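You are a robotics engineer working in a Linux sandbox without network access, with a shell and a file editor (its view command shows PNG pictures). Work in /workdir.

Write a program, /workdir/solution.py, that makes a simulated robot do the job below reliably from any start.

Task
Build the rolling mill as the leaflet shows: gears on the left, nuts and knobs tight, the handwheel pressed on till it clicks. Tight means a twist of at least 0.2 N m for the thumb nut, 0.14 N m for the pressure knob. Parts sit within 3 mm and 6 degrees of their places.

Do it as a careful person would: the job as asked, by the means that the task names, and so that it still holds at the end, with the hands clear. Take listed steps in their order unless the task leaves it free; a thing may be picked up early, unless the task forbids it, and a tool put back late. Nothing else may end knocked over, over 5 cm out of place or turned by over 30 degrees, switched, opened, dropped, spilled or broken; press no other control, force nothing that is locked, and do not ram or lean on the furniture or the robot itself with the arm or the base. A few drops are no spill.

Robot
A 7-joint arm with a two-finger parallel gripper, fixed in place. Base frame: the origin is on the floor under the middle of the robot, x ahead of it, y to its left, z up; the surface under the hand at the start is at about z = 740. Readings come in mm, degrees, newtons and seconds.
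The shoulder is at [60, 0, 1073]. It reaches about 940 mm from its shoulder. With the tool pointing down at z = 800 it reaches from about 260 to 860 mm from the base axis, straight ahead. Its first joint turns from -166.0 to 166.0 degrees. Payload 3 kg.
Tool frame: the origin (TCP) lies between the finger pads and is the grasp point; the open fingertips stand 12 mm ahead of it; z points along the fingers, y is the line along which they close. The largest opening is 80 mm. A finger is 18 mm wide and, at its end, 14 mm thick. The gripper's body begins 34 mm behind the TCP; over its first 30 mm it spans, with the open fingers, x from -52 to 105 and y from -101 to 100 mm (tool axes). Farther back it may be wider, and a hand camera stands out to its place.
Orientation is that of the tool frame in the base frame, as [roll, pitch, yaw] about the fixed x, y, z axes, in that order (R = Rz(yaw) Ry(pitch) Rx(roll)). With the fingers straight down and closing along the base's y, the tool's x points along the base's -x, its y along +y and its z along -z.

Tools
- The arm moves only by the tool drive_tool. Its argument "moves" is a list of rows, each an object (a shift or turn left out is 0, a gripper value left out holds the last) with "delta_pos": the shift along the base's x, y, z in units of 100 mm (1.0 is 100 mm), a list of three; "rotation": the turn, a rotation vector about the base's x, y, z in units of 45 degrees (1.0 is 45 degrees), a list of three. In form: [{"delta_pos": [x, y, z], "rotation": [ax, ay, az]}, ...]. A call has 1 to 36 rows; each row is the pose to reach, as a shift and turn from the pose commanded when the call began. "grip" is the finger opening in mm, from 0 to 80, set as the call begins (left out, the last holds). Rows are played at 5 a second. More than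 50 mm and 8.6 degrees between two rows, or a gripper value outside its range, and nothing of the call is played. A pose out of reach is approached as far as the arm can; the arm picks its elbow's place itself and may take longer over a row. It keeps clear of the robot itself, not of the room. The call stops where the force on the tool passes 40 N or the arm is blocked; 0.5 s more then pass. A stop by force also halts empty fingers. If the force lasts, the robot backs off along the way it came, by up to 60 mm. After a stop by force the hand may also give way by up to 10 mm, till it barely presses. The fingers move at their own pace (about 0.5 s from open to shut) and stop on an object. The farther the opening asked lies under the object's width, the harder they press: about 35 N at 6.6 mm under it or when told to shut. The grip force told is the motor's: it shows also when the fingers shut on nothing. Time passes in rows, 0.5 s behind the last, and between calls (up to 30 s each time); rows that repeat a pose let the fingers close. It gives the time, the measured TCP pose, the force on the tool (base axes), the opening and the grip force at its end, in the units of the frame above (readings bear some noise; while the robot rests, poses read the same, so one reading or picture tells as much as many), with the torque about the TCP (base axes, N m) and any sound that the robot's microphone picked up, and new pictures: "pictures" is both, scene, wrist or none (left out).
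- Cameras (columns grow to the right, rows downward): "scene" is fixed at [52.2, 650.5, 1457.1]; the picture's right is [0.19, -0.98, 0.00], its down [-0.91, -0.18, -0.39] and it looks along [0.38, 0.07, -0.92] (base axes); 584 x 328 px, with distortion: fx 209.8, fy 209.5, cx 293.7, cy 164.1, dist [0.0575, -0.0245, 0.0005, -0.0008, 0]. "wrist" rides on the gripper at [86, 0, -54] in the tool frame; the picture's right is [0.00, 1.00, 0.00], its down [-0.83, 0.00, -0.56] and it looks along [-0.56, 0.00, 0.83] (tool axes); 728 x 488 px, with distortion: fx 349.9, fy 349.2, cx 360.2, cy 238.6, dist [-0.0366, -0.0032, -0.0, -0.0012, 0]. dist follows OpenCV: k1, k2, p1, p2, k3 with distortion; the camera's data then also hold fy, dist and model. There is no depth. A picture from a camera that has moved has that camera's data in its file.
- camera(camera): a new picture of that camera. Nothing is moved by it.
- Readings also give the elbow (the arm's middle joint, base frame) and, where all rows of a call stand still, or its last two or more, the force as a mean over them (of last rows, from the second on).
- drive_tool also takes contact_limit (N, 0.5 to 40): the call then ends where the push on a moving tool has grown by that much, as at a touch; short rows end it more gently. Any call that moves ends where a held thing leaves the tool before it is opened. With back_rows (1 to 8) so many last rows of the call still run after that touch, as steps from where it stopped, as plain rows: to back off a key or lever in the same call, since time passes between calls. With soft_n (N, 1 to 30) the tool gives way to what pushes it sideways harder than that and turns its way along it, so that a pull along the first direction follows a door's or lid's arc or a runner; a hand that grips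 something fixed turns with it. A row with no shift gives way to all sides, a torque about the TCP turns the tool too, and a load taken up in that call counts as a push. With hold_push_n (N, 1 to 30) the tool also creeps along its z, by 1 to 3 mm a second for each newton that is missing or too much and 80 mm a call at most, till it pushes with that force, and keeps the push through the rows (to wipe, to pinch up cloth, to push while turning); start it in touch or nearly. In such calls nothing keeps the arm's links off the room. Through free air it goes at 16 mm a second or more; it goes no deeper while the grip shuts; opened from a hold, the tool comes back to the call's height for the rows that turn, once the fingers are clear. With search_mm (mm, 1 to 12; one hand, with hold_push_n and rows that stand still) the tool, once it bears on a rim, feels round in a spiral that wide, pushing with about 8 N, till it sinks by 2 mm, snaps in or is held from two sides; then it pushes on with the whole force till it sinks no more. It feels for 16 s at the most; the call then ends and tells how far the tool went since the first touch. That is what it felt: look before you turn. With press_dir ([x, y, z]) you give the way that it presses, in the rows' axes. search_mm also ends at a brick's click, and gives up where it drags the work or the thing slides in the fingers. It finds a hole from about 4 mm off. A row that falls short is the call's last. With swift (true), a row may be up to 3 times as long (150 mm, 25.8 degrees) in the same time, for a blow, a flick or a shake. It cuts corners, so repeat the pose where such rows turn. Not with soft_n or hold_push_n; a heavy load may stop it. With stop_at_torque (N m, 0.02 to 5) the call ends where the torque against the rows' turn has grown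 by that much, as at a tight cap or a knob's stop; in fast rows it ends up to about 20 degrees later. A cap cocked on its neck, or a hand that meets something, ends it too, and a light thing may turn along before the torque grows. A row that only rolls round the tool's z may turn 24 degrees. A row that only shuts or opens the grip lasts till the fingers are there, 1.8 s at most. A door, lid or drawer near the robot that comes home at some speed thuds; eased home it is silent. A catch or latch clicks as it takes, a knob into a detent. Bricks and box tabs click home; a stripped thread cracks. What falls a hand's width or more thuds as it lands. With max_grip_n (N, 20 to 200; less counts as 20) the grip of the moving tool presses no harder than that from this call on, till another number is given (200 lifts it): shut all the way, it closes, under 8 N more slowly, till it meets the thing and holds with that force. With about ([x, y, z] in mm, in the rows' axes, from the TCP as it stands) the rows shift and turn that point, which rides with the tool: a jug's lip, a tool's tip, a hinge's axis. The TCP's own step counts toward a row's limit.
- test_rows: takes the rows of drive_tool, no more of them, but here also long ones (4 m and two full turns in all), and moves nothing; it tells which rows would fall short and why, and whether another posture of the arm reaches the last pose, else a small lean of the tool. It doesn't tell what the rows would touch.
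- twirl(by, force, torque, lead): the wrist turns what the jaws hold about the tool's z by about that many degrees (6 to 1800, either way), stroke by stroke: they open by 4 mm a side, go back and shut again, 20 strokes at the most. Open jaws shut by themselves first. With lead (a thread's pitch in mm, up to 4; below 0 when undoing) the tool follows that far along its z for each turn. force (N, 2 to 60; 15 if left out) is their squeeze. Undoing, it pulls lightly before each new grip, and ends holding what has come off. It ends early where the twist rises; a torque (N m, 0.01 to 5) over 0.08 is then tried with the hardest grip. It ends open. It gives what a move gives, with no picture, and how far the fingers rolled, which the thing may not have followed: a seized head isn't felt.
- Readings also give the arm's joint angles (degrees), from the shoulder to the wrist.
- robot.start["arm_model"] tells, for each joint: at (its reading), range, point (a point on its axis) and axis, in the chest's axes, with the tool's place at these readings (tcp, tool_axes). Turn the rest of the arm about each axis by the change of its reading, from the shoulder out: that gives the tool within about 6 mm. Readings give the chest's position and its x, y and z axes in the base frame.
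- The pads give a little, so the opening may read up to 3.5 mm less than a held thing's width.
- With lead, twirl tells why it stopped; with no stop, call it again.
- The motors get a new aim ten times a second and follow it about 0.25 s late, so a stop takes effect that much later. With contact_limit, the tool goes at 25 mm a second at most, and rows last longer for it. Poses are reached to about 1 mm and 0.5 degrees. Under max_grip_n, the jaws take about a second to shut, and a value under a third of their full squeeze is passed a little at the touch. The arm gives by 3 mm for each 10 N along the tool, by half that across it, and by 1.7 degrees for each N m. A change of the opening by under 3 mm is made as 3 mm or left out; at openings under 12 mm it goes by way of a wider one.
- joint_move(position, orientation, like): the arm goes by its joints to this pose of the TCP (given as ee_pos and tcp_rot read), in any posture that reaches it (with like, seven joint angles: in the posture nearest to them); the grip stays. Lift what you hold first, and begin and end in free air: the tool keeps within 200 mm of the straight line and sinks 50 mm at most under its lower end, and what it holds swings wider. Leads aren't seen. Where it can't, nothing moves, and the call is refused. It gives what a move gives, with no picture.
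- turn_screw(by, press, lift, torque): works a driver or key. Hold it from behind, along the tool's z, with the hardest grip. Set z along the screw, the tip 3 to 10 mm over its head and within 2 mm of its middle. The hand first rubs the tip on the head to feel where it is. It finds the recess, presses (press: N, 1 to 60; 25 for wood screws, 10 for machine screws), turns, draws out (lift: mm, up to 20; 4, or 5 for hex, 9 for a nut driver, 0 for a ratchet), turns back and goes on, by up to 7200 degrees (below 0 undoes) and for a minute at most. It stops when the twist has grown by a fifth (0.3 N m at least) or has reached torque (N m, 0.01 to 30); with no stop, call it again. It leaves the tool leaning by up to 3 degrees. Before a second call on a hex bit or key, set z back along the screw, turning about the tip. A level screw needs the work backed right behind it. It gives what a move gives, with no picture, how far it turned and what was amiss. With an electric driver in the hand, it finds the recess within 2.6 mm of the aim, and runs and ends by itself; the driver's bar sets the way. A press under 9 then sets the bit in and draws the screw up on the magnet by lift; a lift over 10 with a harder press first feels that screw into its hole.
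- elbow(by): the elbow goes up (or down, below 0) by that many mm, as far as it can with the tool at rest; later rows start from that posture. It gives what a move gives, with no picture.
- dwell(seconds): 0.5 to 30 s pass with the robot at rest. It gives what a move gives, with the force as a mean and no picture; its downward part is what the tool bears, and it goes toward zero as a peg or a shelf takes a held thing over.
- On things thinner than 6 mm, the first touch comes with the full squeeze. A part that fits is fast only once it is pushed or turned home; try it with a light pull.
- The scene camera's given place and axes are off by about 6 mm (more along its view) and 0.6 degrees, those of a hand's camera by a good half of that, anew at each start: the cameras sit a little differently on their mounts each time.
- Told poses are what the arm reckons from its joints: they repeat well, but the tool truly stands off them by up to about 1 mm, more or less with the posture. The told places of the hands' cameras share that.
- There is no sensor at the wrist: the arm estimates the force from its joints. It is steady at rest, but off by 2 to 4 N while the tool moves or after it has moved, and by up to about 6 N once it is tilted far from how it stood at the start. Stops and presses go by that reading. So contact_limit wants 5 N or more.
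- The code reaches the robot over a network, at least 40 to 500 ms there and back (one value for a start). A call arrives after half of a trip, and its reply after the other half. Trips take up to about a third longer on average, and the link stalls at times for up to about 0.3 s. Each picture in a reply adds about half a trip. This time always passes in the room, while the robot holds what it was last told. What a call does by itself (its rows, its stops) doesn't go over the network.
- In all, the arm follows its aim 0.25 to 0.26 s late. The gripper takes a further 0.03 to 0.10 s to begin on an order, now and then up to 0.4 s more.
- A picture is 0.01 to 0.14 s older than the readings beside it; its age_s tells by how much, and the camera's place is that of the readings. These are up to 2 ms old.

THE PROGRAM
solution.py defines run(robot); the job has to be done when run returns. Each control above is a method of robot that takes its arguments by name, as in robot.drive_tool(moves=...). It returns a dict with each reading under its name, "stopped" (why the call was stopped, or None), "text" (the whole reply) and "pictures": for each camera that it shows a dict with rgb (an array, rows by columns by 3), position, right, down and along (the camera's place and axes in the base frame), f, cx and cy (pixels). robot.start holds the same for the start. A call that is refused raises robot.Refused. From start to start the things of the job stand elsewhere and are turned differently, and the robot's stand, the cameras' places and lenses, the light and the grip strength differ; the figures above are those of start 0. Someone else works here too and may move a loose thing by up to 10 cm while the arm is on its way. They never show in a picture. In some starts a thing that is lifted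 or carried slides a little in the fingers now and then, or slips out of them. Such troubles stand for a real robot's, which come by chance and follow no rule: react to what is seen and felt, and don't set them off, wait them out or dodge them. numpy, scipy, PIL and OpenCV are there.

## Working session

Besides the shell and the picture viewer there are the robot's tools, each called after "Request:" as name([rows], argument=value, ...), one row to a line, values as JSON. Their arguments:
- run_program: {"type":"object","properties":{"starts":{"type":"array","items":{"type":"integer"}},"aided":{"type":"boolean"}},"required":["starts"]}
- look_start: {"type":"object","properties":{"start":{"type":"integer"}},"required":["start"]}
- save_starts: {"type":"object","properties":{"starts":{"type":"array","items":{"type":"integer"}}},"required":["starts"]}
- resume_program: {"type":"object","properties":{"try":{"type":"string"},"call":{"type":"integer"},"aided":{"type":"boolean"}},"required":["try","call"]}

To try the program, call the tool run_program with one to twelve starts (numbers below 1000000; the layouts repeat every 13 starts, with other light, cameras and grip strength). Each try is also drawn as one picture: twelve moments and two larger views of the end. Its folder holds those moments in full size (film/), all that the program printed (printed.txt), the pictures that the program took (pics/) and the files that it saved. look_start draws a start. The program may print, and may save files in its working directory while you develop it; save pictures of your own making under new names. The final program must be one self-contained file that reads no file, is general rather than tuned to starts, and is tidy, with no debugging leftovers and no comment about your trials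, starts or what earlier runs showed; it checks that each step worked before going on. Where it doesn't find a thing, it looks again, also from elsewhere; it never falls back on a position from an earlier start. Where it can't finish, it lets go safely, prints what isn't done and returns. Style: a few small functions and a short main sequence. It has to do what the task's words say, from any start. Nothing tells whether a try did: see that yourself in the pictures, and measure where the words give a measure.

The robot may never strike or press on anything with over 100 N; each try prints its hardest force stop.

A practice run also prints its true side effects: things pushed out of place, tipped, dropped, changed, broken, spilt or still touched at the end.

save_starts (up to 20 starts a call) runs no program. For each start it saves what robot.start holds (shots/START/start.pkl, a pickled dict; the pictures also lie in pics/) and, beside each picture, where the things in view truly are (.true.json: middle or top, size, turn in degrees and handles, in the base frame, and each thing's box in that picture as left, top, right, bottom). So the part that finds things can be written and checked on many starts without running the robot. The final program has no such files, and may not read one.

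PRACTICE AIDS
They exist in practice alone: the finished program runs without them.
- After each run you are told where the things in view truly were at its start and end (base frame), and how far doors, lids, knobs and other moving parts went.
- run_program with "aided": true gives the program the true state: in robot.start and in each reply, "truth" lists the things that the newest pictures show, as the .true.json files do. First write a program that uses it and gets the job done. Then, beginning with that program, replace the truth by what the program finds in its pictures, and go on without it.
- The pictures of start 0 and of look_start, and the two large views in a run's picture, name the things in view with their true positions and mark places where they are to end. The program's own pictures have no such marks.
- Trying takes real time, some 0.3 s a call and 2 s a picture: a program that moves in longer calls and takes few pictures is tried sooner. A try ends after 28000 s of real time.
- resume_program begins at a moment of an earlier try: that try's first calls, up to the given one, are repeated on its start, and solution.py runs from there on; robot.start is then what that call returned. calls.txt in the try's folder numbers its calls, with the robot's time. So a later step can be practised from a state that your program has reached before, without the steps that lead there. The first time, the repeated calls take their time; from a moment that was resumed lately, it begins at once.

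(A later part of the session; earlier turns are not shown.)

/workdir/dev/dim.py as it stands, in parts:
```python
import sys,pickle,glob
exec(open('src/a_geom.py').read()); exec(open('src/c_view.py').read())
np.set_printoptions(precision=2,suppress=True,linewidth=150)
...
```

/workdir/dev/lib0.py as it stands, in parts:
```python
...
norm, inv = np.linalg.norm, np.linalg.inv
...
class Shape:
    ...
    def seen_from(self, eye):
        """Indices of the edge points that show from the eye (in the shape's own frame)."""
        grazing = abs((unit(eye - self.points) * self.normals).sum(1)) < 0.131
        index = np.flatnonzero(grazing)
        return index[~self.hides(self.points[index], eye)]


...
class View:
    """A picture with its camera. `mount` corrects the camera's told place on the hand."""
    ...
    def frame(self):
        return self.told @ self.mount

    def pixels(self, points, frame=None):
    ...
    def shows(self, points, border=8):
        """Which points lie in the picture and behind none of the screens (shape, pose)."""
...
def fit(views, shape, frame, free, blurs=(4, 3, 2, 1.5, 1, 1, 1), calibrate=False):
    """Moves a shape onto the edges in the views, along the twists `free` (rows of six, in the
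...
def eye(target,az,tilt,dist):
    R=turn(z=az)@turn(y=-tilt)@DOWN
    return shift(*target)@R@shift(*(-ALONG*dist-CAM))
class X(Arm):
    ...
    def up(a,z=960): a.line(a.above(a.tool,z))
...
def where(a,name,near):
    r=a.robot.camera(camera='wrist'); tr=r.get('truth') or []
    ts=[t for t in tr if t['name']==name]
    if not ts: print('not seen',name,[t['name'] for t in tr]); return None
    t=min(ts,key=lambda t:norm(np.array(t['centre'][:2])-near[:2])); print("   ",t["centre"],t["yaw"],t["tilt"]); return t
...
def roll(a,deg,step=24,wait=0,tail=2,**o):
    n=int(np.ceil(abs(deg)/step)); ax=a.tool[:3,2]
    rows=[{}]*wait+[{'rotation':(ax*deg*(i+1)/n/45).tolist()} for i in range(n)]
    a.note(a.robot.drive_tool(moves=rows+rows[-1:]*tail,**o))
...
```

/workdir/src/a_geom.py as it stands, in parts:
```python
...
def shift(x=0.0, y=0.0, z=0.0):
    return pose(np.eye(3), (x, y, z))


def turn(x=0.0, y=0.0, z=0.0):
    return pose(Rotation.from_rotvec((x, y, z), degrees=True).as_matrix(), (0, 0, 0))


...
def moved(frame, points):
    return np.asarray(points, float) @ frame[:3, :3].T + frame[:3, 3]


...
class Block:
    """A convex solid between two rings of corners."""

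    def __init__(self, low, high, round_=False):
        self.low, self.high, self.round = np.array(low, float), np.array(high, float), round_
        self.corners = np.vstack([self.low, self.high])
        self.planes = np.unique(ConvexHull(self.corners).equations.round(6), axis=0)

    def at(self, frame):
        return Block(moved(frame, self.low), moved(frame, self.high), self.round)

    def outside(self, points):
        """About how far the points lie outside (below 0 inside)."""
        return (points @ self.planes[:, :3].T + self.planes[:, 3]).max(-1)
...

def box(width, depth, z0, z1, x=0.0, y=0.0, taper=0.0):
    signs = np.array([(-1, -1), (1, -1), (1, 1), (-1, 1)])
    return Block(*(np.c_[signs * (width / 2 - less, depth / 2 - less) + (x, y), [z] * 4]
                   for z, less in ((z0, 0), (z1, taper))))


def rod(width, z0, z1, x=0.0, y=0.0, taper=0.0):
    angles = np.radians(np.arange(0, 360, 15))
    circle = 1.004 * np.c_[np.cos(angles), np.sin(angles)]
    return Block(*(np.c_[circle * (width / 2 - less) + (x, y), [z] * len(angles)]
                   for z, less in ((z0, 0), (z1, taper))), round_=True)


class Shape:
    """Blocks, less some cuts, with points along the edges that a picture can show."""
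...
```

View /workdir/dev/a.png

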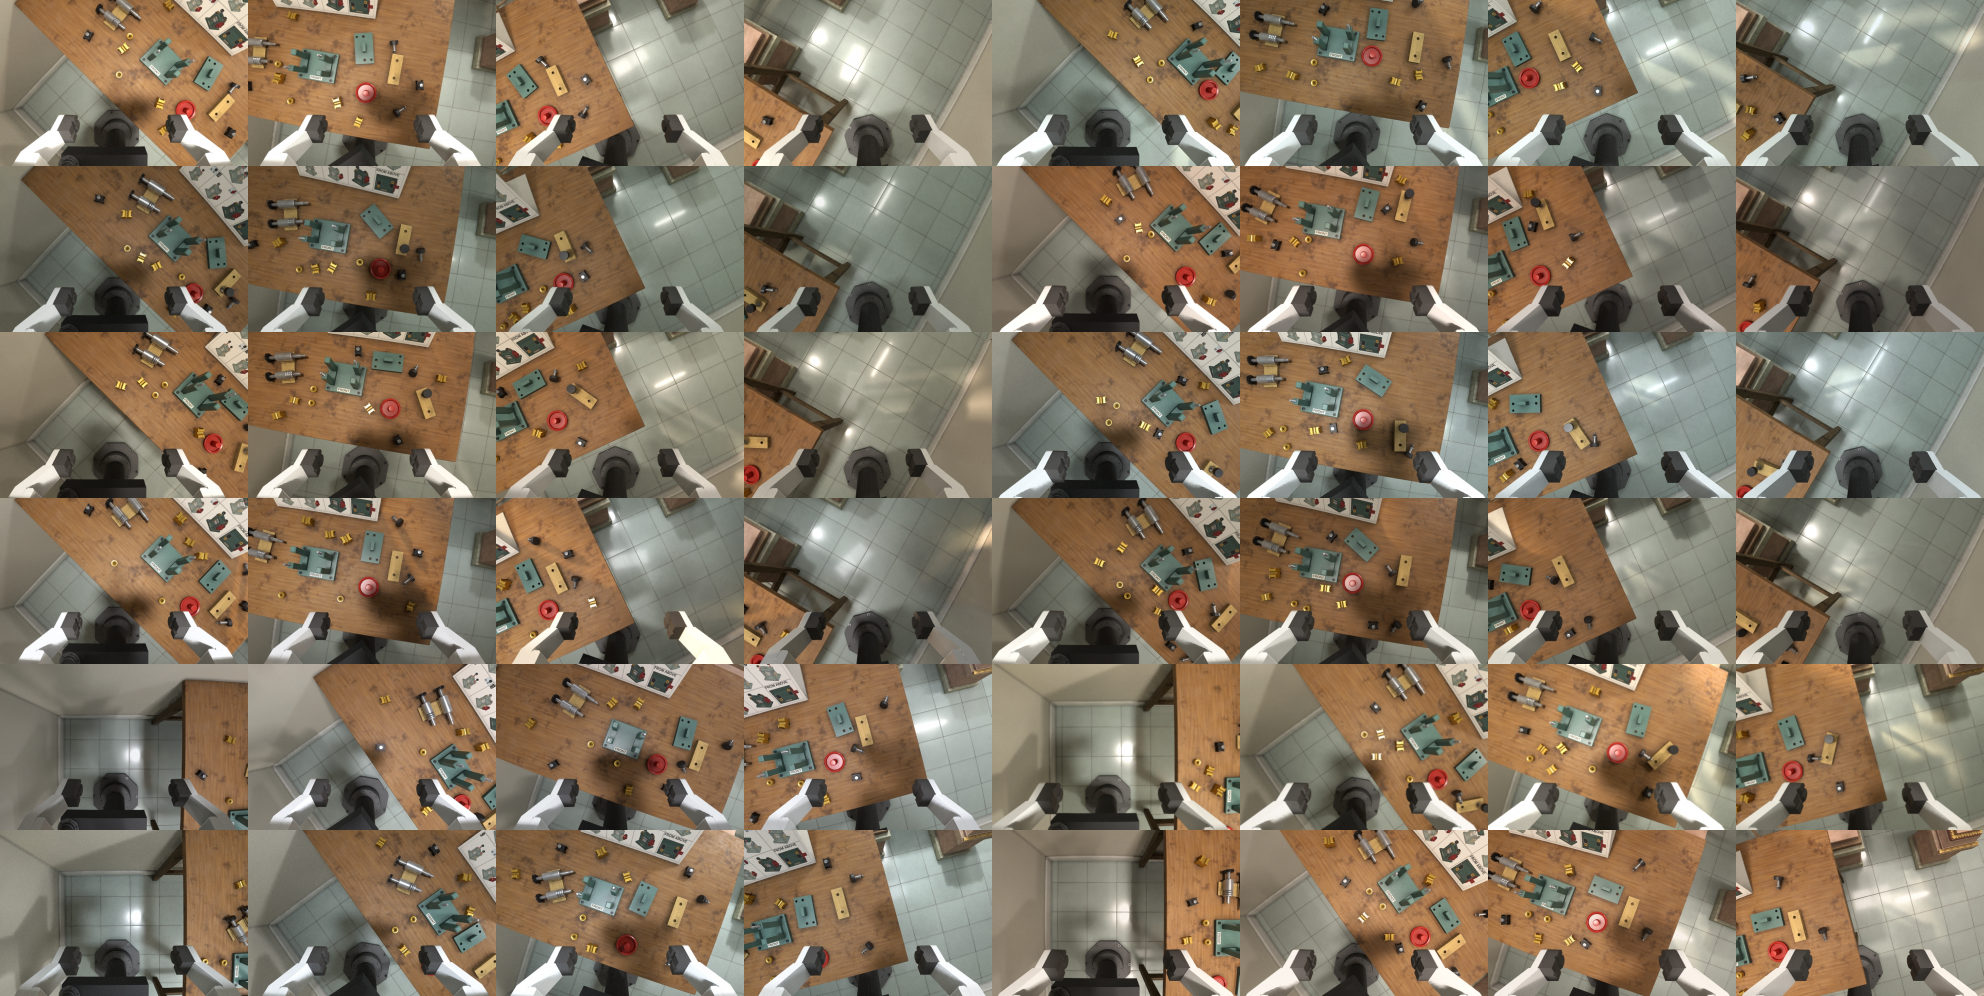

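```bash
cd /workdir; mkdir -p old; cp -r src old/src1; python - <<'EOF'
import re
s=open('src/a_geom.py').read()
s=s.replace('''    """A convex solid between two rings of corners."""

    def __init__(self, low, high, round_=False):
        self.low, self.high, self.round = np.array(low, float), np.array(high, float), round_
''','''    """A convex solid between two rings of corners."""

    def __init__(self, low, high, paint, round_=False):
        self.low, self.high, self.paint, self.round = np.array(low, float), np.array(high, float), paint, round_
''')
s=s.replace("Block(moved(frame, self.low), moved(frame, self.high), self.round)","Block(moved(frame, self.low), moved(frame, self.high), self.paint, self.round)")
s=s.replace("def box(width,","def box(paint, width,").replace("def rod(width,","def rod(paint, width,")
s=s.replace("for z, less in ((z0, 0), (z1, taper))))","for z, less in ((z0, 0), (z1, taper))), paint)")
s=s.replace("(z1, taper))), round_=True)","(z1, taper))), paint, round_=True)")
open('src/a_geom.py','w').write(s)
EOF
cat > src/b_parts.py <<'EOF'


# ---------------------------------------------------------------- the mill and its parts
# The mill's frame: origin under the middle of its plate, x to the right, y to the back, z up.

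TABLE = 740.0
SIDE, POST_Y, SILL, POST_TOP, STUD_TOP = 47.5, 26.5, 26.0, 105.5, 134.0
WOOD, BRASS, BLACK, STEEL, RED, GREEN, PINE, PAPER = range(8)
LYING = turn(y=90)


def mill_shape():
    blocks = [box(GREEN, 150, 119.5, 0, 12), box(PAPER, 50, 14.5, 12, 12.5, 0, -48.2)]
    for x in (-SIDE, SIDE):
        blocks += [box(GREEN, 18, 2 * POST_Y, 12, SILL - 2, x), rod(STEEL, 7.6, POST_TOP, STUD_TOP, x, POST_Y * np.sign(x))]
        for y in (-POST_Y, POST_Y):
            blocks += [box(GREEN, 18, 20, 12, POST_TOP - 3, x, y), box(GREEN, 18, 20, POST_TOP - 3, POST_TOP, x, y, 2.8)]
    return Shape(blocks, step=3)


def bearing_shape(paint, height, grooves, *more):
    blocks = [box(paint, 25, 32, 0, height), *(box(paint, 2.8, 40, 0, height, x) for x in (-11.1, 11.1)), *more]
    return Shape(blocks, [rod(paint, 14, -12.5, 12.5).at(shift(z=z) @ LYING) for z in grooves], step=1.5)


def roller_shape(*shaft):
    blocks = [rod(STEEL, 32, -32.2, 32.2), rod(STEEL, 32, 32.2, 34.2, taper=2), rod(STEEL, 32, -32.2, -34.2, taper=2),
              rod(BLACK, 35.5, -72, -63.4), rod(STEEL, 12.8, -63.4, -34.2), *shaft]
    return Shape(block.at(LYING) for block in blocks)


SHAPES = {
    "mill": mill_shape(),
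    "short": bearing_shape(BRASS, 18, [18]),
    "tall": bearing_shape(BRASS, 33, [0, 33]),
    "black": bearing_shape(BLACK, 18, [0], rod(STEEL, 14, 18, 28)),
    "grooved": roller_shape(rod(STEEL, 12.8, 34.2, 59)),
    "plain": roller_shape(rod(STEEL, 12.8, 34.2, 66), rod(STEEL, 9.6, 66, 83.5)),
    "bridge": Shape([box(GREEN, 124, 73, 0, 12), box(GREEN, 35.5, 13, 12, 31.5)],
                    [rod(BLACK, d, 0, 12, s * SIDE, s * y) for s in (-1, 1) for d, y in ((9, POST_Y), (10.4, 0))]),
    "nut": Shape([rod(BRASS, 25.8, 3, 15), rod(BRASS, 16, 0, 3)], [rod(BRASS, 7.5, 0, 15)], step=1.5),
    "knob": Shape([rod(BLACK, 32.6, -12.6, 0), rod(STEEL, 10, -36, -12.6), rod(STEEL, 16, -39, -36),
                   rod(STEEL, 9.2, -46, -39), rod(STEEL, 9.2, -46, -51.2, taper=1)], step=1.5),
    "wheel": Shape([rod(RED, 82.5, 0, 9.5), rod(RED, 82.5, 9.5, 12.5, taper=3), rod(RED, 23.6, 12.5, 35.6)]),
    "holder": Shape([box(PINE, 45, 120, 0, 16)], [rod(BLACK, 11.3, 0, 16, 0, y) for y in (-35, 35)]),
}
EOF
cat dev/dim.py | head -60; python - <<'EOF'
import json,glob
for f in glob.glob('/workdir/shots/*/pics/*true.json'):
    for t in json.load(open(f))['things']:
        if t['name'] in('leaflet','roller rest'): print(f,t)
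import pickle
seen=set()
for f in sorted(glob.glob('/workdir/runs/024*/fan.pkl')):
    for p,tr in pickle.load(open(f,'rb')):
        for t in tr:
            if t['name'] not in seen or t['name']=='leaflet': seen.add(t['name']); print(t)
EOF
```

```text
import sys,pickle,glob
exec(open('src/a_geom.py').read()); exec(open('src/c_view.py').read())
np.set_printoptions(precision=2,suppress=True,linewidth=150)
def draw(v,items,k=3,pad=15,size=None):
    pts=[]
    for sh,T in items:
        i=sh.seen_from(moved(inv(T),v.frame[:3,3])); P=moved(T,sh.points[i]); P=P[v.shows(P)]
        pts.append(v.pixels(P))
    pts=np.vstack(pts)
    if len(pts)==0: return np.zeros((size or 100,size or 100,3),np.uint8)
    lo=pts.min(0)-pad;hi=pts.max(0)+pad;c=(lo+hi)/2;w=(hi-lo).max()
    if size: k=size/w
    n=size or int(w*k)
    M=np.array([[-k,0,n/2+k*c[0]],[0,-k,n/2+k*c[1]]])
    im=cv2.warpAffine((255*(v.rgb[...,::-1]/255)**.75).astype(np.uint8),M,(n,n),flags=cv2.INTER_CUBIC)
    for p in pts@M[:,:2].T+M[:,2]: cv2.circle(im,tuple(np.round(p*16).astype(int)),14,(255,255,0),-1,cv2.LINE_AA,4)
    return im
def sheet(ims,name='dev/a.png',n=3):
    ims=list(ims); ims+= [np.zeros_like(ims[0])]*((-len(ims))%n)
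    cv2.imwrite(name,np.vstack([np.hstack(ims[i:i+n]) for i in range(0,len(ims),n)]))
def fitdims(views,build,par,T,free,names,blurs=(3,2,2,1.5,1,1,1,1),cal=False):
    par=dict(par);free=np.asarray(free,float)
    for blur in blurs:
        sh=build(**par); alt=[build(**{**par,k:par[k]+1e-3}) for k in names]
        A=[];m=[];w=[]
        for v in views:
            i,n,t,s=match_edges(v,sh,T,blur)
            f=lambda S=sh,c=np.eye(4),cam=np.eye(4):(v.pixels(moved(T@c,S.points[i]),v.frame@cam)*n).sum(1)
            now=f()
            cols=[(f(S)-now)/1e-3 if len(S.points)==len(sh.points) else 0*now for S in alt]+[(f(c=twist(.01*d))-now)/.01 for d in free]+[(f(cam=twist(.01*d))-now)/.01 for d in np.eye(6) if cal]
            A.append(np.array(cols).T);m.append(t-now);w.append(s)
        A=np.vstack(A);m=np.concatenate(m);w=np.concatenate(w)
        st=np.linalg.solve((A.T*w)@A+.5*np.eye(A.shape[1]),(A.T*w)@m)
        for k,d in zip(names,st): par[k]+=d
        T=T@twist(st[len(names):len(names)+len(free)]@free)
        if cal:
            M=views[0].mount@twist(st[-6:])
            for v in views: v.mount=M
    print({k:round(float(par[k]),2) for k in names},'pos',T[:3,3],'rot',rotvec(T),'score',w.mean().round(3),'rms',np.sqrt((w*m*m).sum()/w.sum()).round(3))
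    if cal: print('mount',views[0].mount[:3,3],rotvec(views[0].mount))
    return par,T
I6=np.eye(6); FLAT=I6[[0,1,5]]; FLATZ=I6[[0,1,2,5]]
{'name': 'short bearing', 'centre': [251.0, 831.0, 749.0], 'size': [25.0, 40.0, 18.0], 'yaw': -142.0, 'tilt': 0, 'foot_top_z': [740.0, 758.0]}
{'name': 'tall bearing', 'centre': [65.0, 647.0, 756.0], 'size': [25.0, 40.0, 33.0], 'yaw': -52.0, 'tilt': 0, 'foot_top_z': [740.0, 773.0]}
{'name': 'black bearing', 'centre': [-76.0, 704.0, 754.0], 'size': [25.0, 40.0, 28.0], 'yaw': 150.0, 'tilt': 0, 'foot_top_z': [740.0, 768.0]}
{'name': 'grooved roller', 'centre': [18.0, 767.0, 764.0], 'size': [32.0, 32.0, 133.0], 'yaw': 46.0, 'tilt': 90, 'foot_top_z': [747.0, 780.0]}
{'name': 'plain roller', 'centre': [75.0, 817.0, 764.0], 'size': [32.0, 32.0, 156.0], 'yaw': -130.0, 'tilt': 90, 'foot_top_z': [747.0, 780.0]}
{'name': 'mill bridge', 'centre': [413.0, 550.0, 756.0], 'size': [124.0, 73.0, 32.0], 'yaw': -122.0, 'tilt': 0, 'foot_top_z': [740.0, 772.0]}
{'name': 'thumb nut', 'centre': [90.0, 700.0, 747.0], 'size': [26.0, 26.0, 15.0], 'yaw': 140.0, 'tilt': 0, 'foot_top_z': [740.0, 755.0]}
{'name': 'pressure knob', 'centre': [390.0, 264.0, 752.0], 'size': [34.0, 34.0, 51.0], 'yaw': -55.0, 'tilt': 72, 'foot_top_z': [724.0, 780.0]}
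{'name': 'red handwheel', 'centre': [317.0, 400.0, 758.0], 'size': [84.0, 82.0, 36.0], 'yaw': -61.0, 'tilt': 0, 'foot_top_z': [740.0, 776.0]}
{'name': 'screw holder', 'centre': [467.0, 410.0, 748.0], 'size': [45.0, 120.0, 16.0], 'yaw': -45.0, 'tilt': 0, 'foot_top_z': [740.0, 756.0]}
{'name': 'roller rest', 'centre': [557.0, 450.0, 746.0], 'size': [56.0, 130.0, 12.0], 'yaw': -58.0, 'tilt': 0, 'foot_top_z': [740.0, 752.0]}
```

```bash
cd /workdir; cat > dev/lib.py <<'EOF'
import pickle,glob,sys,time,os
for f in sorted(glob.glob('/workdir/src/[a-z]_*.py')): exec(compile(open(f).read(),f,'exec'))
np.set_printoptions(precision=2,suppress=True,linewidth=170)
NAMES={'short bearing':'short','tall bearing':'tall','black bearing':'black','grooved roller':'grooved','plain roller':'plain','mill bridge':'bridge','thumb nut':'nut','pressure knob':'knob','red handwheel':'wheel','screw holder':'holder','roller rest':'rest','leaflet':'leaflet'}
def overlay(v,items,k=3,pad=15,size=None,flip=True):
    pts=[]
    for sh,T in items:
        i=sh.seen_from(moved(inv(T),v.frame[:3,3])); P=moved(T,sh.points[i]); P=P[v.shows(P)]
        pts.append(v.pixels(P))
    pts=np.vstack(pts)
    if len(pts)==0: return np.zeros((size or 100,size or 100,3),np.uint8)
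    lo=pts.min(0)-pad;hi=pts.max(0)+pad;c=(lo+hi)/2;w=(hi-lo).max()
    if size: k=size/w
    n=size or int(w*k); s=-k if flip else k
    M=np.array([[s,0,n/2-s*c[0]],[0,s,n/2-s*c[1]]])
    im=cv2.warpAffine((255*(v.rgb[...,::-1]/255)**.75).astype(np.uint8),M,(n,n),flags=cv2.INTER_CUBIC)
    for p in pts@M[:,:2].T+M[:,2]: cv2.circle(im,tuple(np.round(p*16).astype(int)),12,(255,255,0),-1,cv2.LINE_AA,4)
    return im
def sheet(ims,name='/workdir/dev/a.png',n=3):
    ims=list(ims); ims+= [np.zeros_like(ims[0])]*((-len(ims))%n)
    cv2.imwrite(name,np.vstack([np.hstack(ims[i:i+n]) for i in range(0,len(ims),n)]))
def text(im,s): cv2.putText(im,s,(3,13),0,.45,(0,255,255),1); return im
EOF
cat > dev/c1.py <<'EOF'
exec(open('dev/lib.py').read())
I6=np.eye(6)
def labels(v,sh,T):
    im=np.full(v.rgb.shape[:2],255,np.uint8)
    for b in sorted(sh.blocks,key=lambda b:-norm(moved(T,b.corners.mean(0))-v.frame[:3,3])):
        cv2.fillConvexPoly(im,cv2.convexHull(np.round(v.pixels(moved(T,b.corners))*8).astype(np.int32)),b.paint,shift=3)
    return im
X=[];Y=[]
for f in sorted(glob.glob('runs/024*/fan.pkl')):
    data=pickle.load(open(f,'rb'))
    for p,tr in data:
        v=View(p); rgb=cv2.GaussianBlur(v.rgb,(0,0),.8)+3; L=np.log(rgb); F=np.dstack([L[...,0]-L[...,1],L[...,1]-L[...,2],L[...,1]])
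        w=(F[...,0]>.2)&(F[...,0]<.65)&(F[...,1]>.15)&(F[...,1]<.7)
        if w.mean()<.25: continue
        ref=np.median(F[w],0); print(f[9:16],ref,end=' ')
        F=F-ref
        for t in tr:
            k=NAMES[t['name']]
            if k not in SHAPES or k=='knob': continue
            c=t['centre']; T=shift(c[0],c[1],740)@turn(z=t['yaw'])
            if k in('grooved','plain'):
                best=None
                for s in (90,-90):
                    T=shift(c[0],c[1],763.7)@turn(z=t['yaw']+s)@shift(6 if k=='grooved' else -6); r=fit([v],SHAPES[k],T,I6[[0,1,5]])
                    if best is None or r[1]>best[1]: best=r
                T,q=best
            else: T,q=fit([v],SHAPES[k],T,I6[[0,1,5]])
            uv=v.pixels(T[:3,3])
            if q<.4 or uv[1]>310 or min(uv)<40 or uv[0]>690: continue
            lab=labels(v,SHAPES[k],T)
            for m in range(1,7):
                e=cv2.erode((lab==m).astype(np.uint8),np.ones((3,3)))>0
                X.append(F[e]); Y.append(np.full(e.sum(),m))
            ring=(cv2.dilate((lab<255).astype(np.uint8),np.ones((31,31)))>0)&~(cv2.dilate((lab<255).astype(np.uint8),np.ones((7,7)))>0)
            if k not in('grooved','plain','holder'): X.append(F[ring][::3]); Y.append(np.zeros(len(X[-1]),int))
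    print()
X=np.vstack(X);Y=np.concatenate(Y); pickle.dump((X,Y),open('dev/col.pkl','wb'))
cols=[(60,100,160),(0,220,255),(255,0,255),(255,255,255),(0,0,255),(0,255,0),(255,200,0)]
ims=[]
for (a,b,ra,rb) in ((0,1,(-.9,1.3),(-.7,1.3)),(0,2,(-.9,1.3),(-2.2,1.2)),(1,2,(-.7,1.3),(-2.2,1.2))):
    im=np.zeros((640,640,3),np.uint8); rng=np.random.default_rng(0)
    idx=np.concatenate([rng.choice(np.flatnonzero(Y==m),6000) for m in range(7)]); rng.shuffle(idx)
    x=((X[idx,a]-ra[0])/(ra[1]-ra[0])*639).clip(0,639).astype(int); y=(639-(X[idx,b]-rb[0])/(rb[1]-rb[0])*639).clip(0,639).astype(int)
    im[y,x]=np.array(cols)[Y[idx]]; ims.append(text(im,f'{a},{b} {ra} {rb}'))
sheet(ims)
EOF
export OMP_NUM_THREADS=1; time python dev/c1.py
```

```text
start13 [0.32 0.42 4.84] start13 [0.32 0.42 4.77] start13 [0.31 0.42 4.8 ] 
start14 [0.26 0.38 4.71] start14 [0.27 0.39 4.6 ] start14 [0.26 0.38 4.69] 
start15 [0.29 0.4  4.46] start15 [0.29 0.41 4.47] start15 [0.29 0.4  4.52] 
start16 [0.37 0.43 4.65] start16 [0.37 0.44 4.6 ] start16 [0.36 0.42 4.58] 
start17 [0.34 0.44 4.68] start17 [0.35 0.45 4.61] start17 [0.34 0.44 4.67] 
start18 [0.27 0.37 4.68] start18 [0.27 0.36 4.72] start18 [0.27 0.35 4.73] 
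start19 [0.3  0.39 4.75] start19 [0.31 0.4  4.67] start19 [0.3  0.37 4.78] 
start20 [0.33 0.43 4.51] start20 [0.33 0.43 4.47] start20 [0.33 0.41 4.57] 
start21 [0.29 0.33 4.74] start21 [0.3  0.35 4.6 ] start21 [0.3  0.34 4.7 ] 
start22 [0.31 0.42 4.75] start22 [0.31 0.43 4.85] start22 [0.31 0.43 4.72] 
start23 [0.27 0.34 4.63] start23 [0.27 0.35 4.66] start23 [0.27 0.34 4.7 ] 
start24 [0.33 0.42 4.8 ] start24 [0.34 0.43 4.73] start24 [0.34 0.42 4.78] 
real	0m9.088s
user	0m8.874s
sys	0m0.138s
```

View /workdir/dev/a.png

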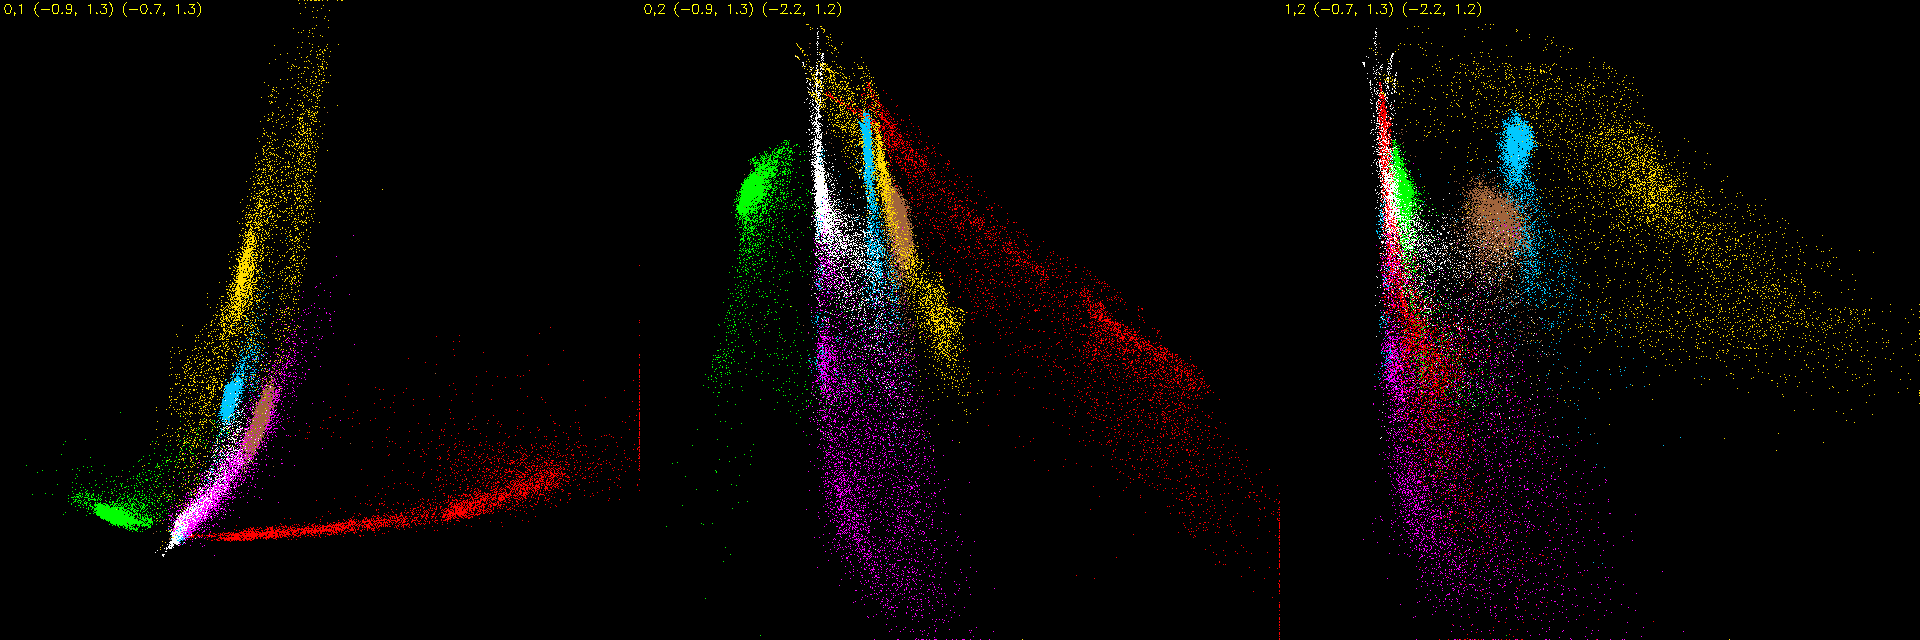

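```bash
cd /workdir; cat > dev/c2.py <<'EOF'
exec(open('dev/lib.py').read())
def paint_scores(rgb):
    red, green, blue = np.log(cv2.GaussianBlur(rgb, (0, 0), 0.8) + 3).transpose(2, 0, 1)
    warm, yellow = red - green, green - blue
    wood = (abs(warm - 0.35) < 0.2) & (abs(yellow - 0.42) < 0.22)
    warm, yellow = warm - np.median(warm[wood]), yellow - np.median(yellow[wood])
    lime = 0.3 * yellow - warm
    weight = ((abs(lime) < 0.05) & (abs(yellow) < 0.15)) * np.exp(green) + 0.01
    light = green - cv2.blur(weight * green, (61, 61)) / cv2.blur(weight, (61, 61))
    tests = np.zeros((8,) + light.shape, np.float32)
    tests[WOOD] = np.minimum(2 - abs(lime) / 0.03, 2.5 - abs(yellow) / 0.08)
    tests[GREEN] = (-warm - 0.37) / 0.06
    tests[RED] = (warm - 0.7 * yellow.clip(None,0) - 0.4*yellow.clip(0) - 0.17) / 0.08
    tests[BRASS] = np.minimum((yellow - 0.2) / 0.1, (lime - 0.04) / 0.04)
    tests[PINE] = np.minimum((lime - 0.065) / 0.03, 2.5 - abs(yellow - 0.06) / 0.08)
    plain = -tests[[GREEN, RED, BRASS]].max(0)
    tests[STEEL] = np.minimum((-yellow - 0.15) / 0.08, plain)
    tests[BLACK] = np.minimum(np.maximum(np.minimum(tests[STEEL], (0.2 - light) / 0.3), (-light - 0.7) / 0.2), plain)
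    tests[PAPER] = np.minimum(tests[STEEL], light / 0.2)
    tests[BRASS] = np.maximum(tests[BRASS], np.minimum((light - 0.7) / 0.15, (yellow + 0.3) / 0.1))
    return tests.clip(-1, 1)
cols=np.array([(30,50,80),(0,220,255),(255,0,255),(255,255,255),(0,0,255),(0,255,0),(255,200,0),(0,0,0)],np.uint8)
ims=[]
fs=sorted(glob.glob('runs/024*/fan.pkl'))
for i,j in ((0,1),(2,1),(5,1),(8,2),(10,2),(4,1)):
    p=pickle.load(open(fs[i],'rb'))[j][0]; rgb=np.float32(p['rgb']); t=time.time(); S=paint_scores(rgb); print(time.time()-t)
    S[STEEL]-=.01; lab=S[:7].argmax(0); lab[S[:7].max(0)<0]=7
    ims+= [p['rgb'][:400,:660,::-1],cols[lab][:400,:660]]
ims=[np.vstack(ims[i:i+2]) for i in range(0,12,2)]
sheet(ims)
EOF
python dev/c2.py
```

```text
0.01418447494506836
0.01700425148010254
0.017306089401245117
0.010192394256591797
0.00982046127319336
0.012924909591674805
```

View /workdir/dev/a.png

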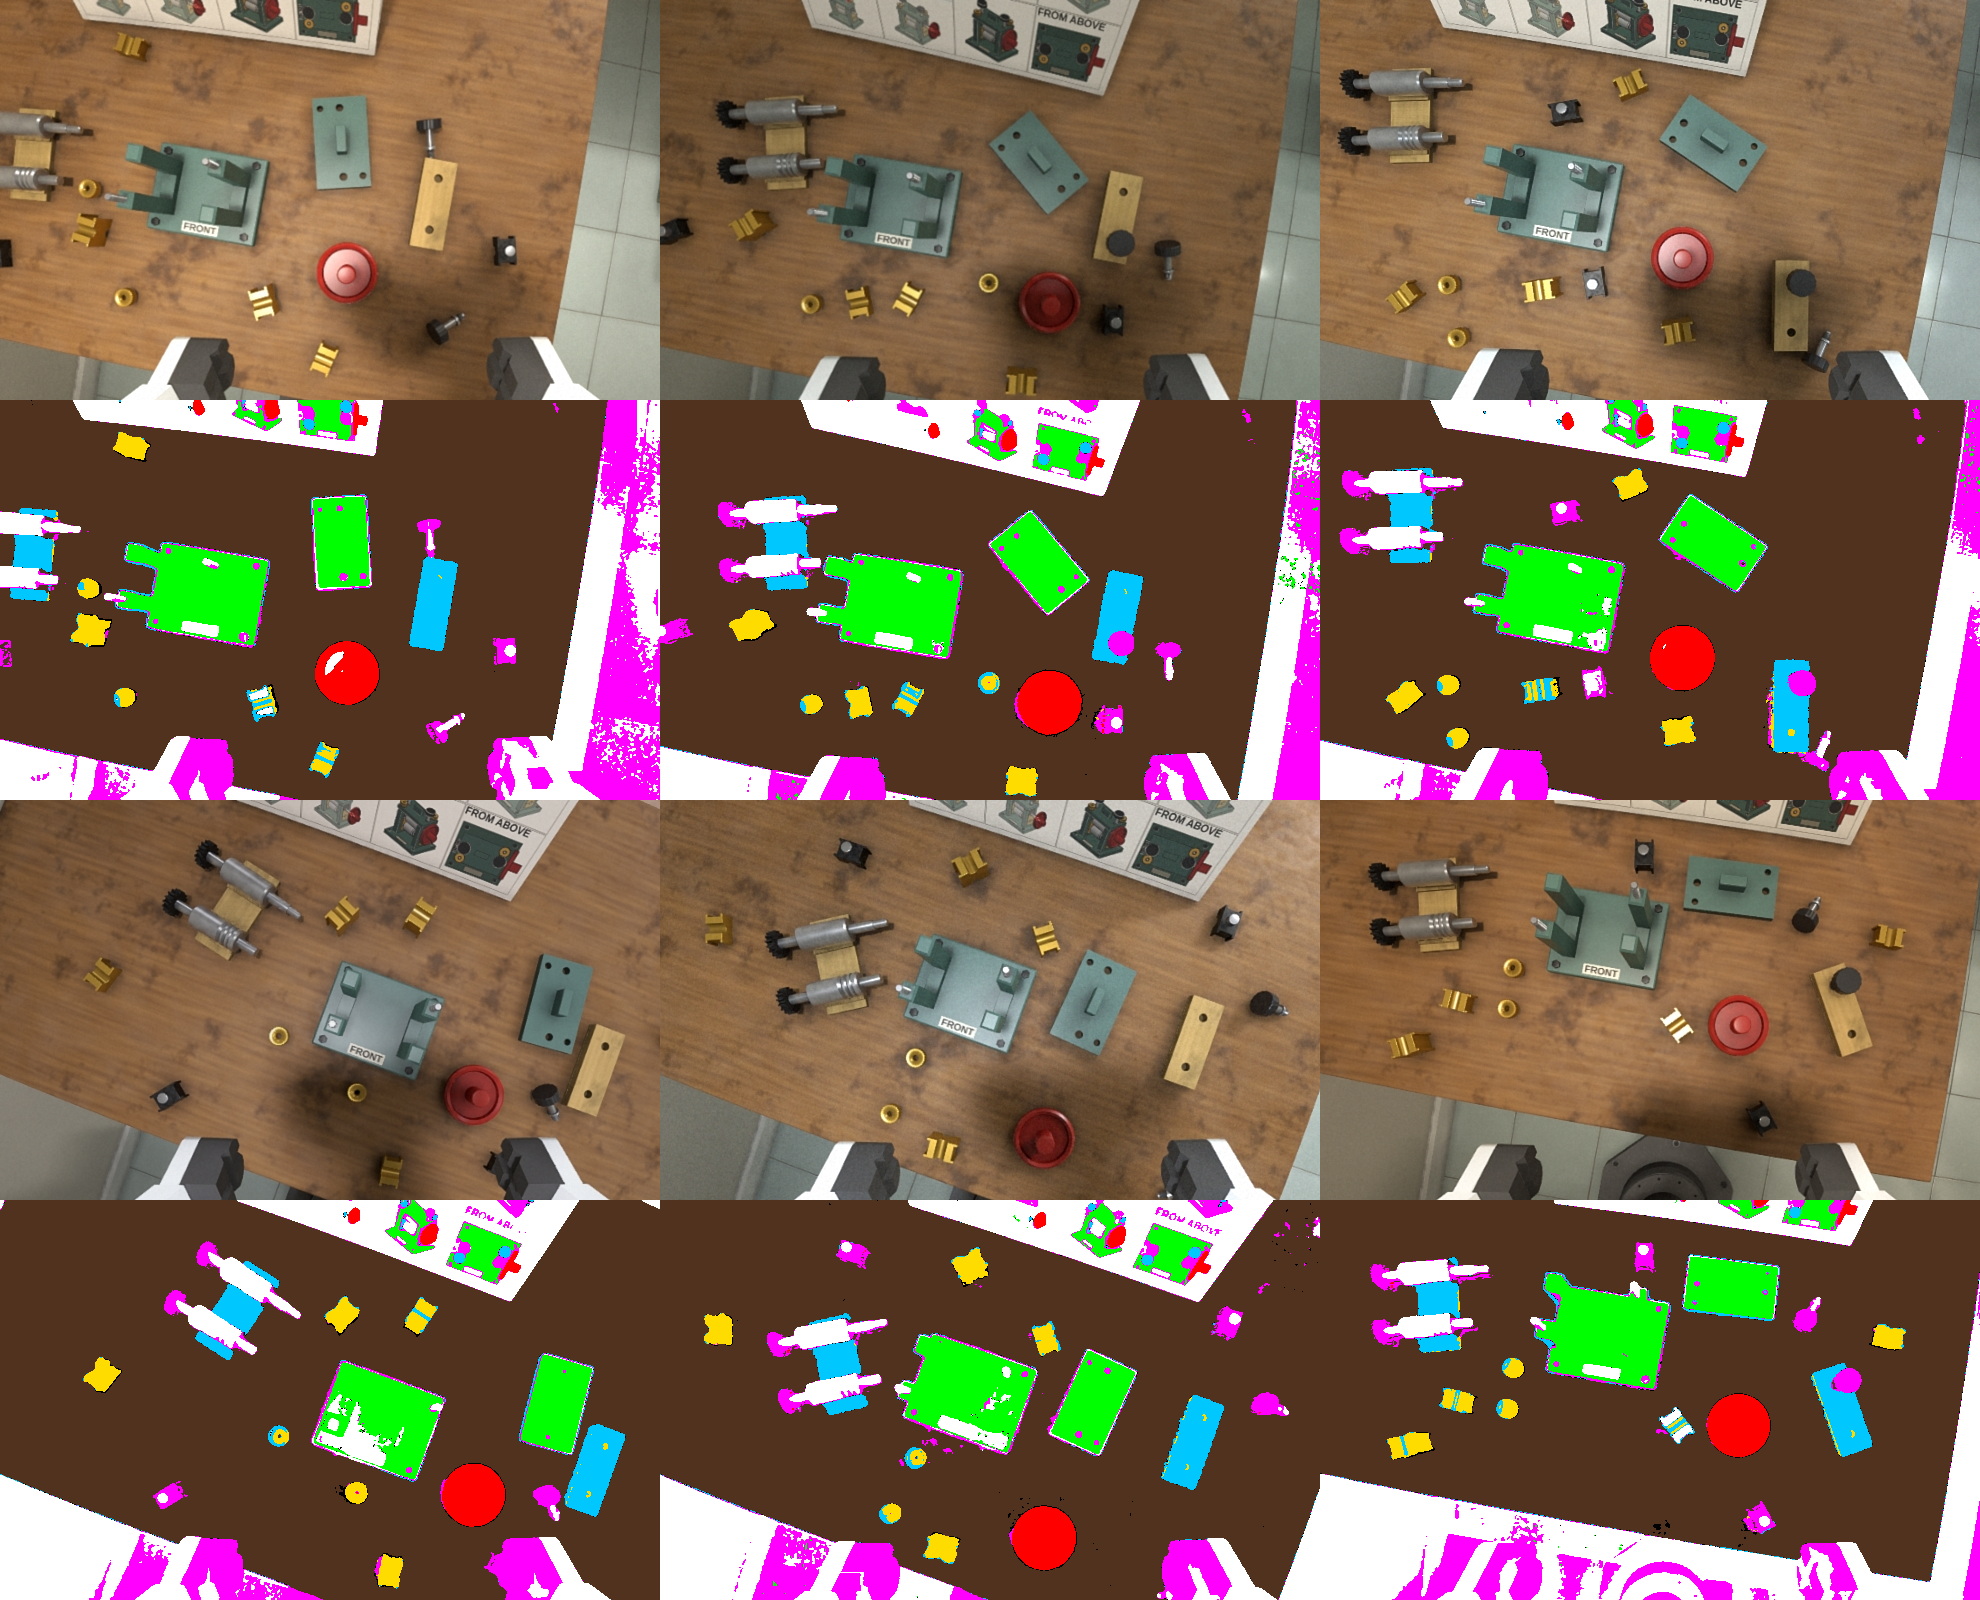

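```bash
cd /workdir; cat > src/a_geom.py <<'EOF'
"""Builds the rolling mill: finds the parts with the hand camera, by fitting their shapes to the
pictures, and sets them in the leaflet's order, checking each step by sight and touch."""
import itertools
from collections import namedtuple
from dataclasses import dataclass

import cv2
import numpy as np
from scipy.spatial import ConvexHull
from scipy.spatial.transform import Rotation

norm, inv = np.linalg.norm, np.linalg.inv


class Trouble(Exception):
    """A step did not go as meant."""


# ---------------------------------------------------------------- poses (4 x 4 matrices, mm and degrees)

def pose(axes, place):
    out = np.eye(4)
    out[:3, :3], out[:3, 3] = axes, place
    return out


def shift(x=0.0, y=0.0, z=0.0):
    return pose(np.eye(3), (x, y, z))


def turn(x=0.0, y=0.0, z=0.0):
    return pose(cv2.Rodrigues(np.radians([x, y, z]))[0], (0, 0, 0))


def twist(six):
    return shift(*six[:3]) @ turn(*six[3:])


def moved(frame, points):
    return np.asarray(points, float) @ frame[:3, :3].T + frame[:3, 3]


def rotvec(frame):
    return Rotation.from_matrix(frame[:3, :3]).as_rotvec(degrees=True)


def heading(vector):
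    return np.degrees(np.arctan2(vector[1], vector[0]))


def unit(vectors):
    return vectors / np.maximum(norm(vectors, axis=-1, keepdims=True), 1e-9)


def angle(a, b):
    return np.degrees(np.arccos(np.clip(np.dot(a, b) / norm(a) / norm(b), -1, 1)))


def apart(a, b):
    return norm(a[:3, 3] - b[:3, 3])


# ---------------------------------------------------------------- shapes

class Block:
    """A convex solid between two rings of corners."""

    def __init__(self, low, high, paint, round_=False):
        self.low, self.high, self.paint, self.round = np.array(low, float), np.array(high, float), paint, round_
        self.corners = np.vstack([self.low, self.high])
        self.planes = np.unique(ConvexHull(self.corners).equations.round(6), axis=0)

    def at(self, frame):
        return Block(moved(frame, self.low), moved(frame, self.high), self.paint, self.round)

    def outside(self, points):
        """About how far the points lie outside (below 0 inside)."""
        return (points @ self.planes[:, :3].T + self.planes[:, 3]).max(-1)

    def span(self, points, eye, grow):
        """Where the lines from the points (0) to the eye (1) enter and leave the block."""
        height = points @ self.planes[:, :3].T + self.planes[:, 3] - grow
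        slope = (eye - points) @ self.planes[:, :3].T + 1e-12
        t = -height / slope
        return np.where(slope < 0, t, 0).max(1).clip(0), np.where(slope > 0, t, 1).min(1)

    def edges(self, step):
        """Rows of point, direction and, on a round side, the normal that makes it an outline."""
        flat = np.zeros_like(self.low)
        outward = self.low - self.low.mean(0) + self.high - self.high.mean(0)
        along = unit(self.high - self.low)
        outward = unit(outward - along * (outward * along).sum(1, keepdims=True)) * self.round
        rows = []
        for starts, ends, normals in ((self.low, np.roll(self.low, 1, 0), flat),
                                      (self.high, np.roll(self.high, 1, 0), flat), (self.low, self.high, outward)):
            for a, b, normal in zip(starts, ends, normals):
                count = max(1, int(norm(b - a) / step + 0.37))
                rows += [np.r_[a + (b - a) * (i + 0.5) / count, unit(b - a), normal] for i in range(count)]
        return np.array(rows)

    def skin(self, step=8.0):
        """Points all over its faces."""
        spans = zip(self.corners.min(0), self.corners.max(0))
        grid = np.array(list(itertools.product(*(np.linspace(a, b, int((b - a) / step) + 2) for a, b in spans))))
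        return np.vstack([self.corners, self.edges(step)[:, :3], grid[abs(self.outside(grid) + step / 4) < step / 3]])


def box(paint, width, depth, z0, z1, x=0.0, y=0.0, taper=0.0):
    signs = np.array([(-1, -1), (1, -1), (1, 1), (-1, 1)])
    return Block(*(np.c_[signs * (width / 2 - less, depth / 2 - less) + (x, y), [z] * 4]
                   for z, less in ((z0, 0), (z1, taper))), paint)


def rod(paint, width, z0, z1, x=0.0, y=0.0, taper=0.0):
    angles = np.radians(np.arange(0, 360, 15))
    circle = 1.004 * np.c_[np.cos(angles), np.sin(angles)]
    return Block(*(np.c_[circle * (width / 2 - less) + (x, y), [z] * len(angles)]
                   for z, less in ((z0, 0), (z1, taper))), paint, round_=True)


class Shape:
    """Blocks, less some cuts, with points along the edges that a picture can show."""

    def __init__(self, blocks, cuts=(), step=2.0):
        self.blocks, self.cuts = list(blocks), list(cuts)
        self.corners = np.vstack([block.corners for block in self.blocks])
        self.middle, self.half = (self.corners.max(0) + self.corners.min(0)) / 2, np.ptp(self.corners, axis=0) / 2
        rows = np.vstack([block.edges(step) for block in self.blocks + self.cuts])
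        points, along = rows[:, :3], rows[:, 3:6]
        across = unit(np.cross(along, (0.31, 0.53, 0.79)))
        angles = np.radians(np.arange(0, 360, 15))[:, None, None]
        filled = self.holds(points + 0.4 * (np.cos(angles) * across + np.sin(angles) * np.cross(along, across))).sum(0)
        rows = rows[(filled > 0) & (filled < 23) & ((abs(filled - 12) > 1) | rows[:, 6:].any(1))]
        self.points, self.along, self.normals = rows[:, :3], rows[:, 3:6], rows[:, 6:]

    def holds(self, points):
        inside = np.any([block.outside(points) < 0 for block in self.blocks], 0)
        return inside & np.all([cut.outside(points) > 0 for cut in self.cuts], 0)

    def hides(self, points, eye, grow=-0.15):
        tunnels = [cut.span(points, eye, -grow) for cut in self.cuts]
        hidden = np.zeros(len(points), bool)
        for block in self.blocks:
            enter, leave = block.span(points, eye, grow)
            hidden |= (enter < leave) & np.all([(a > enter) | (b < leave) for a, b in tunnels], 0)
        return hidden

    def seen_from(self, eye):
        """Indices of the edge points that show from the eye (in the shape's own frame)."""
        grazing = abs((unit(eye - self.points) * self.normals).sum(1)) < 0.131
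        index = np.flatnonzero(grazing)
        return index[~self.hides(self.points[index], eye)]

    def room(self, points, radii, limit):
        """The least gap to the balls round the points, or the limit if that is less."""
        near = (abs(points - self.middle) - self.half).max(1) - radii < limit
        if not near.any():
            return limit
        return min(limit, *((block.outside(points[near]) - radii[near]).min() for block in self.blocks))
EOF
cat > dev/t2.py <<'EOF'
exec(open('dev/lib.py').read())
def fing(gap,side):
    g=gap/2
    def ring(x,y0,y1,z): return [(-x,side*y0,z),(x,side*y0,z),(x,side*y1,z),(-x,side*y1,z)]
    return [Block(ring(9,g,g+14,12),ring(9,g,g+15,-8),0),Block(ring(9,g+2,g+15,-8),ring(11,g+10,g+28,-34),0)]
ims=[]
for f,gap in (('runs/024_start13/pics',80),('runs/023_start12/pics/403',48),('runs/012_start12/pics/320',0)):
    g=sorted(glob.glob(f+('/*' if f.endswith('pics') else '')+'_wrist.json'))[-1]; import json
    p=json.load(open(g)); p['rgb']=cv2.imread(g[:-5]+'.png')[...,::-1]
    v=View(p); 
    T=v.told@inv(pose(np.array([[0,1,0],[-.827,0,-.562],[-.562,0,.827]]).T,(86,0,-54)))
    im=(255*(v.rgb[...,::-1]/255)**.75).astype(np.uint8).copy()
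    S=Shape(fing(gap,1)+fing(gap,-1),step=1); i=S.seen_from(np.array([86,0,-54.]))
    for q in v.pixels(moved(T,S.points[i])): cv2.circle(im,tuple(q.round().astype(int)),1,(255,255,0),-1)
    ims.append(cv2.resize(im[290:],None,fx=2,fy=2))
sheet(ims,n=1)
EOF
python dev/t2.py
```

```text
(no output)
```

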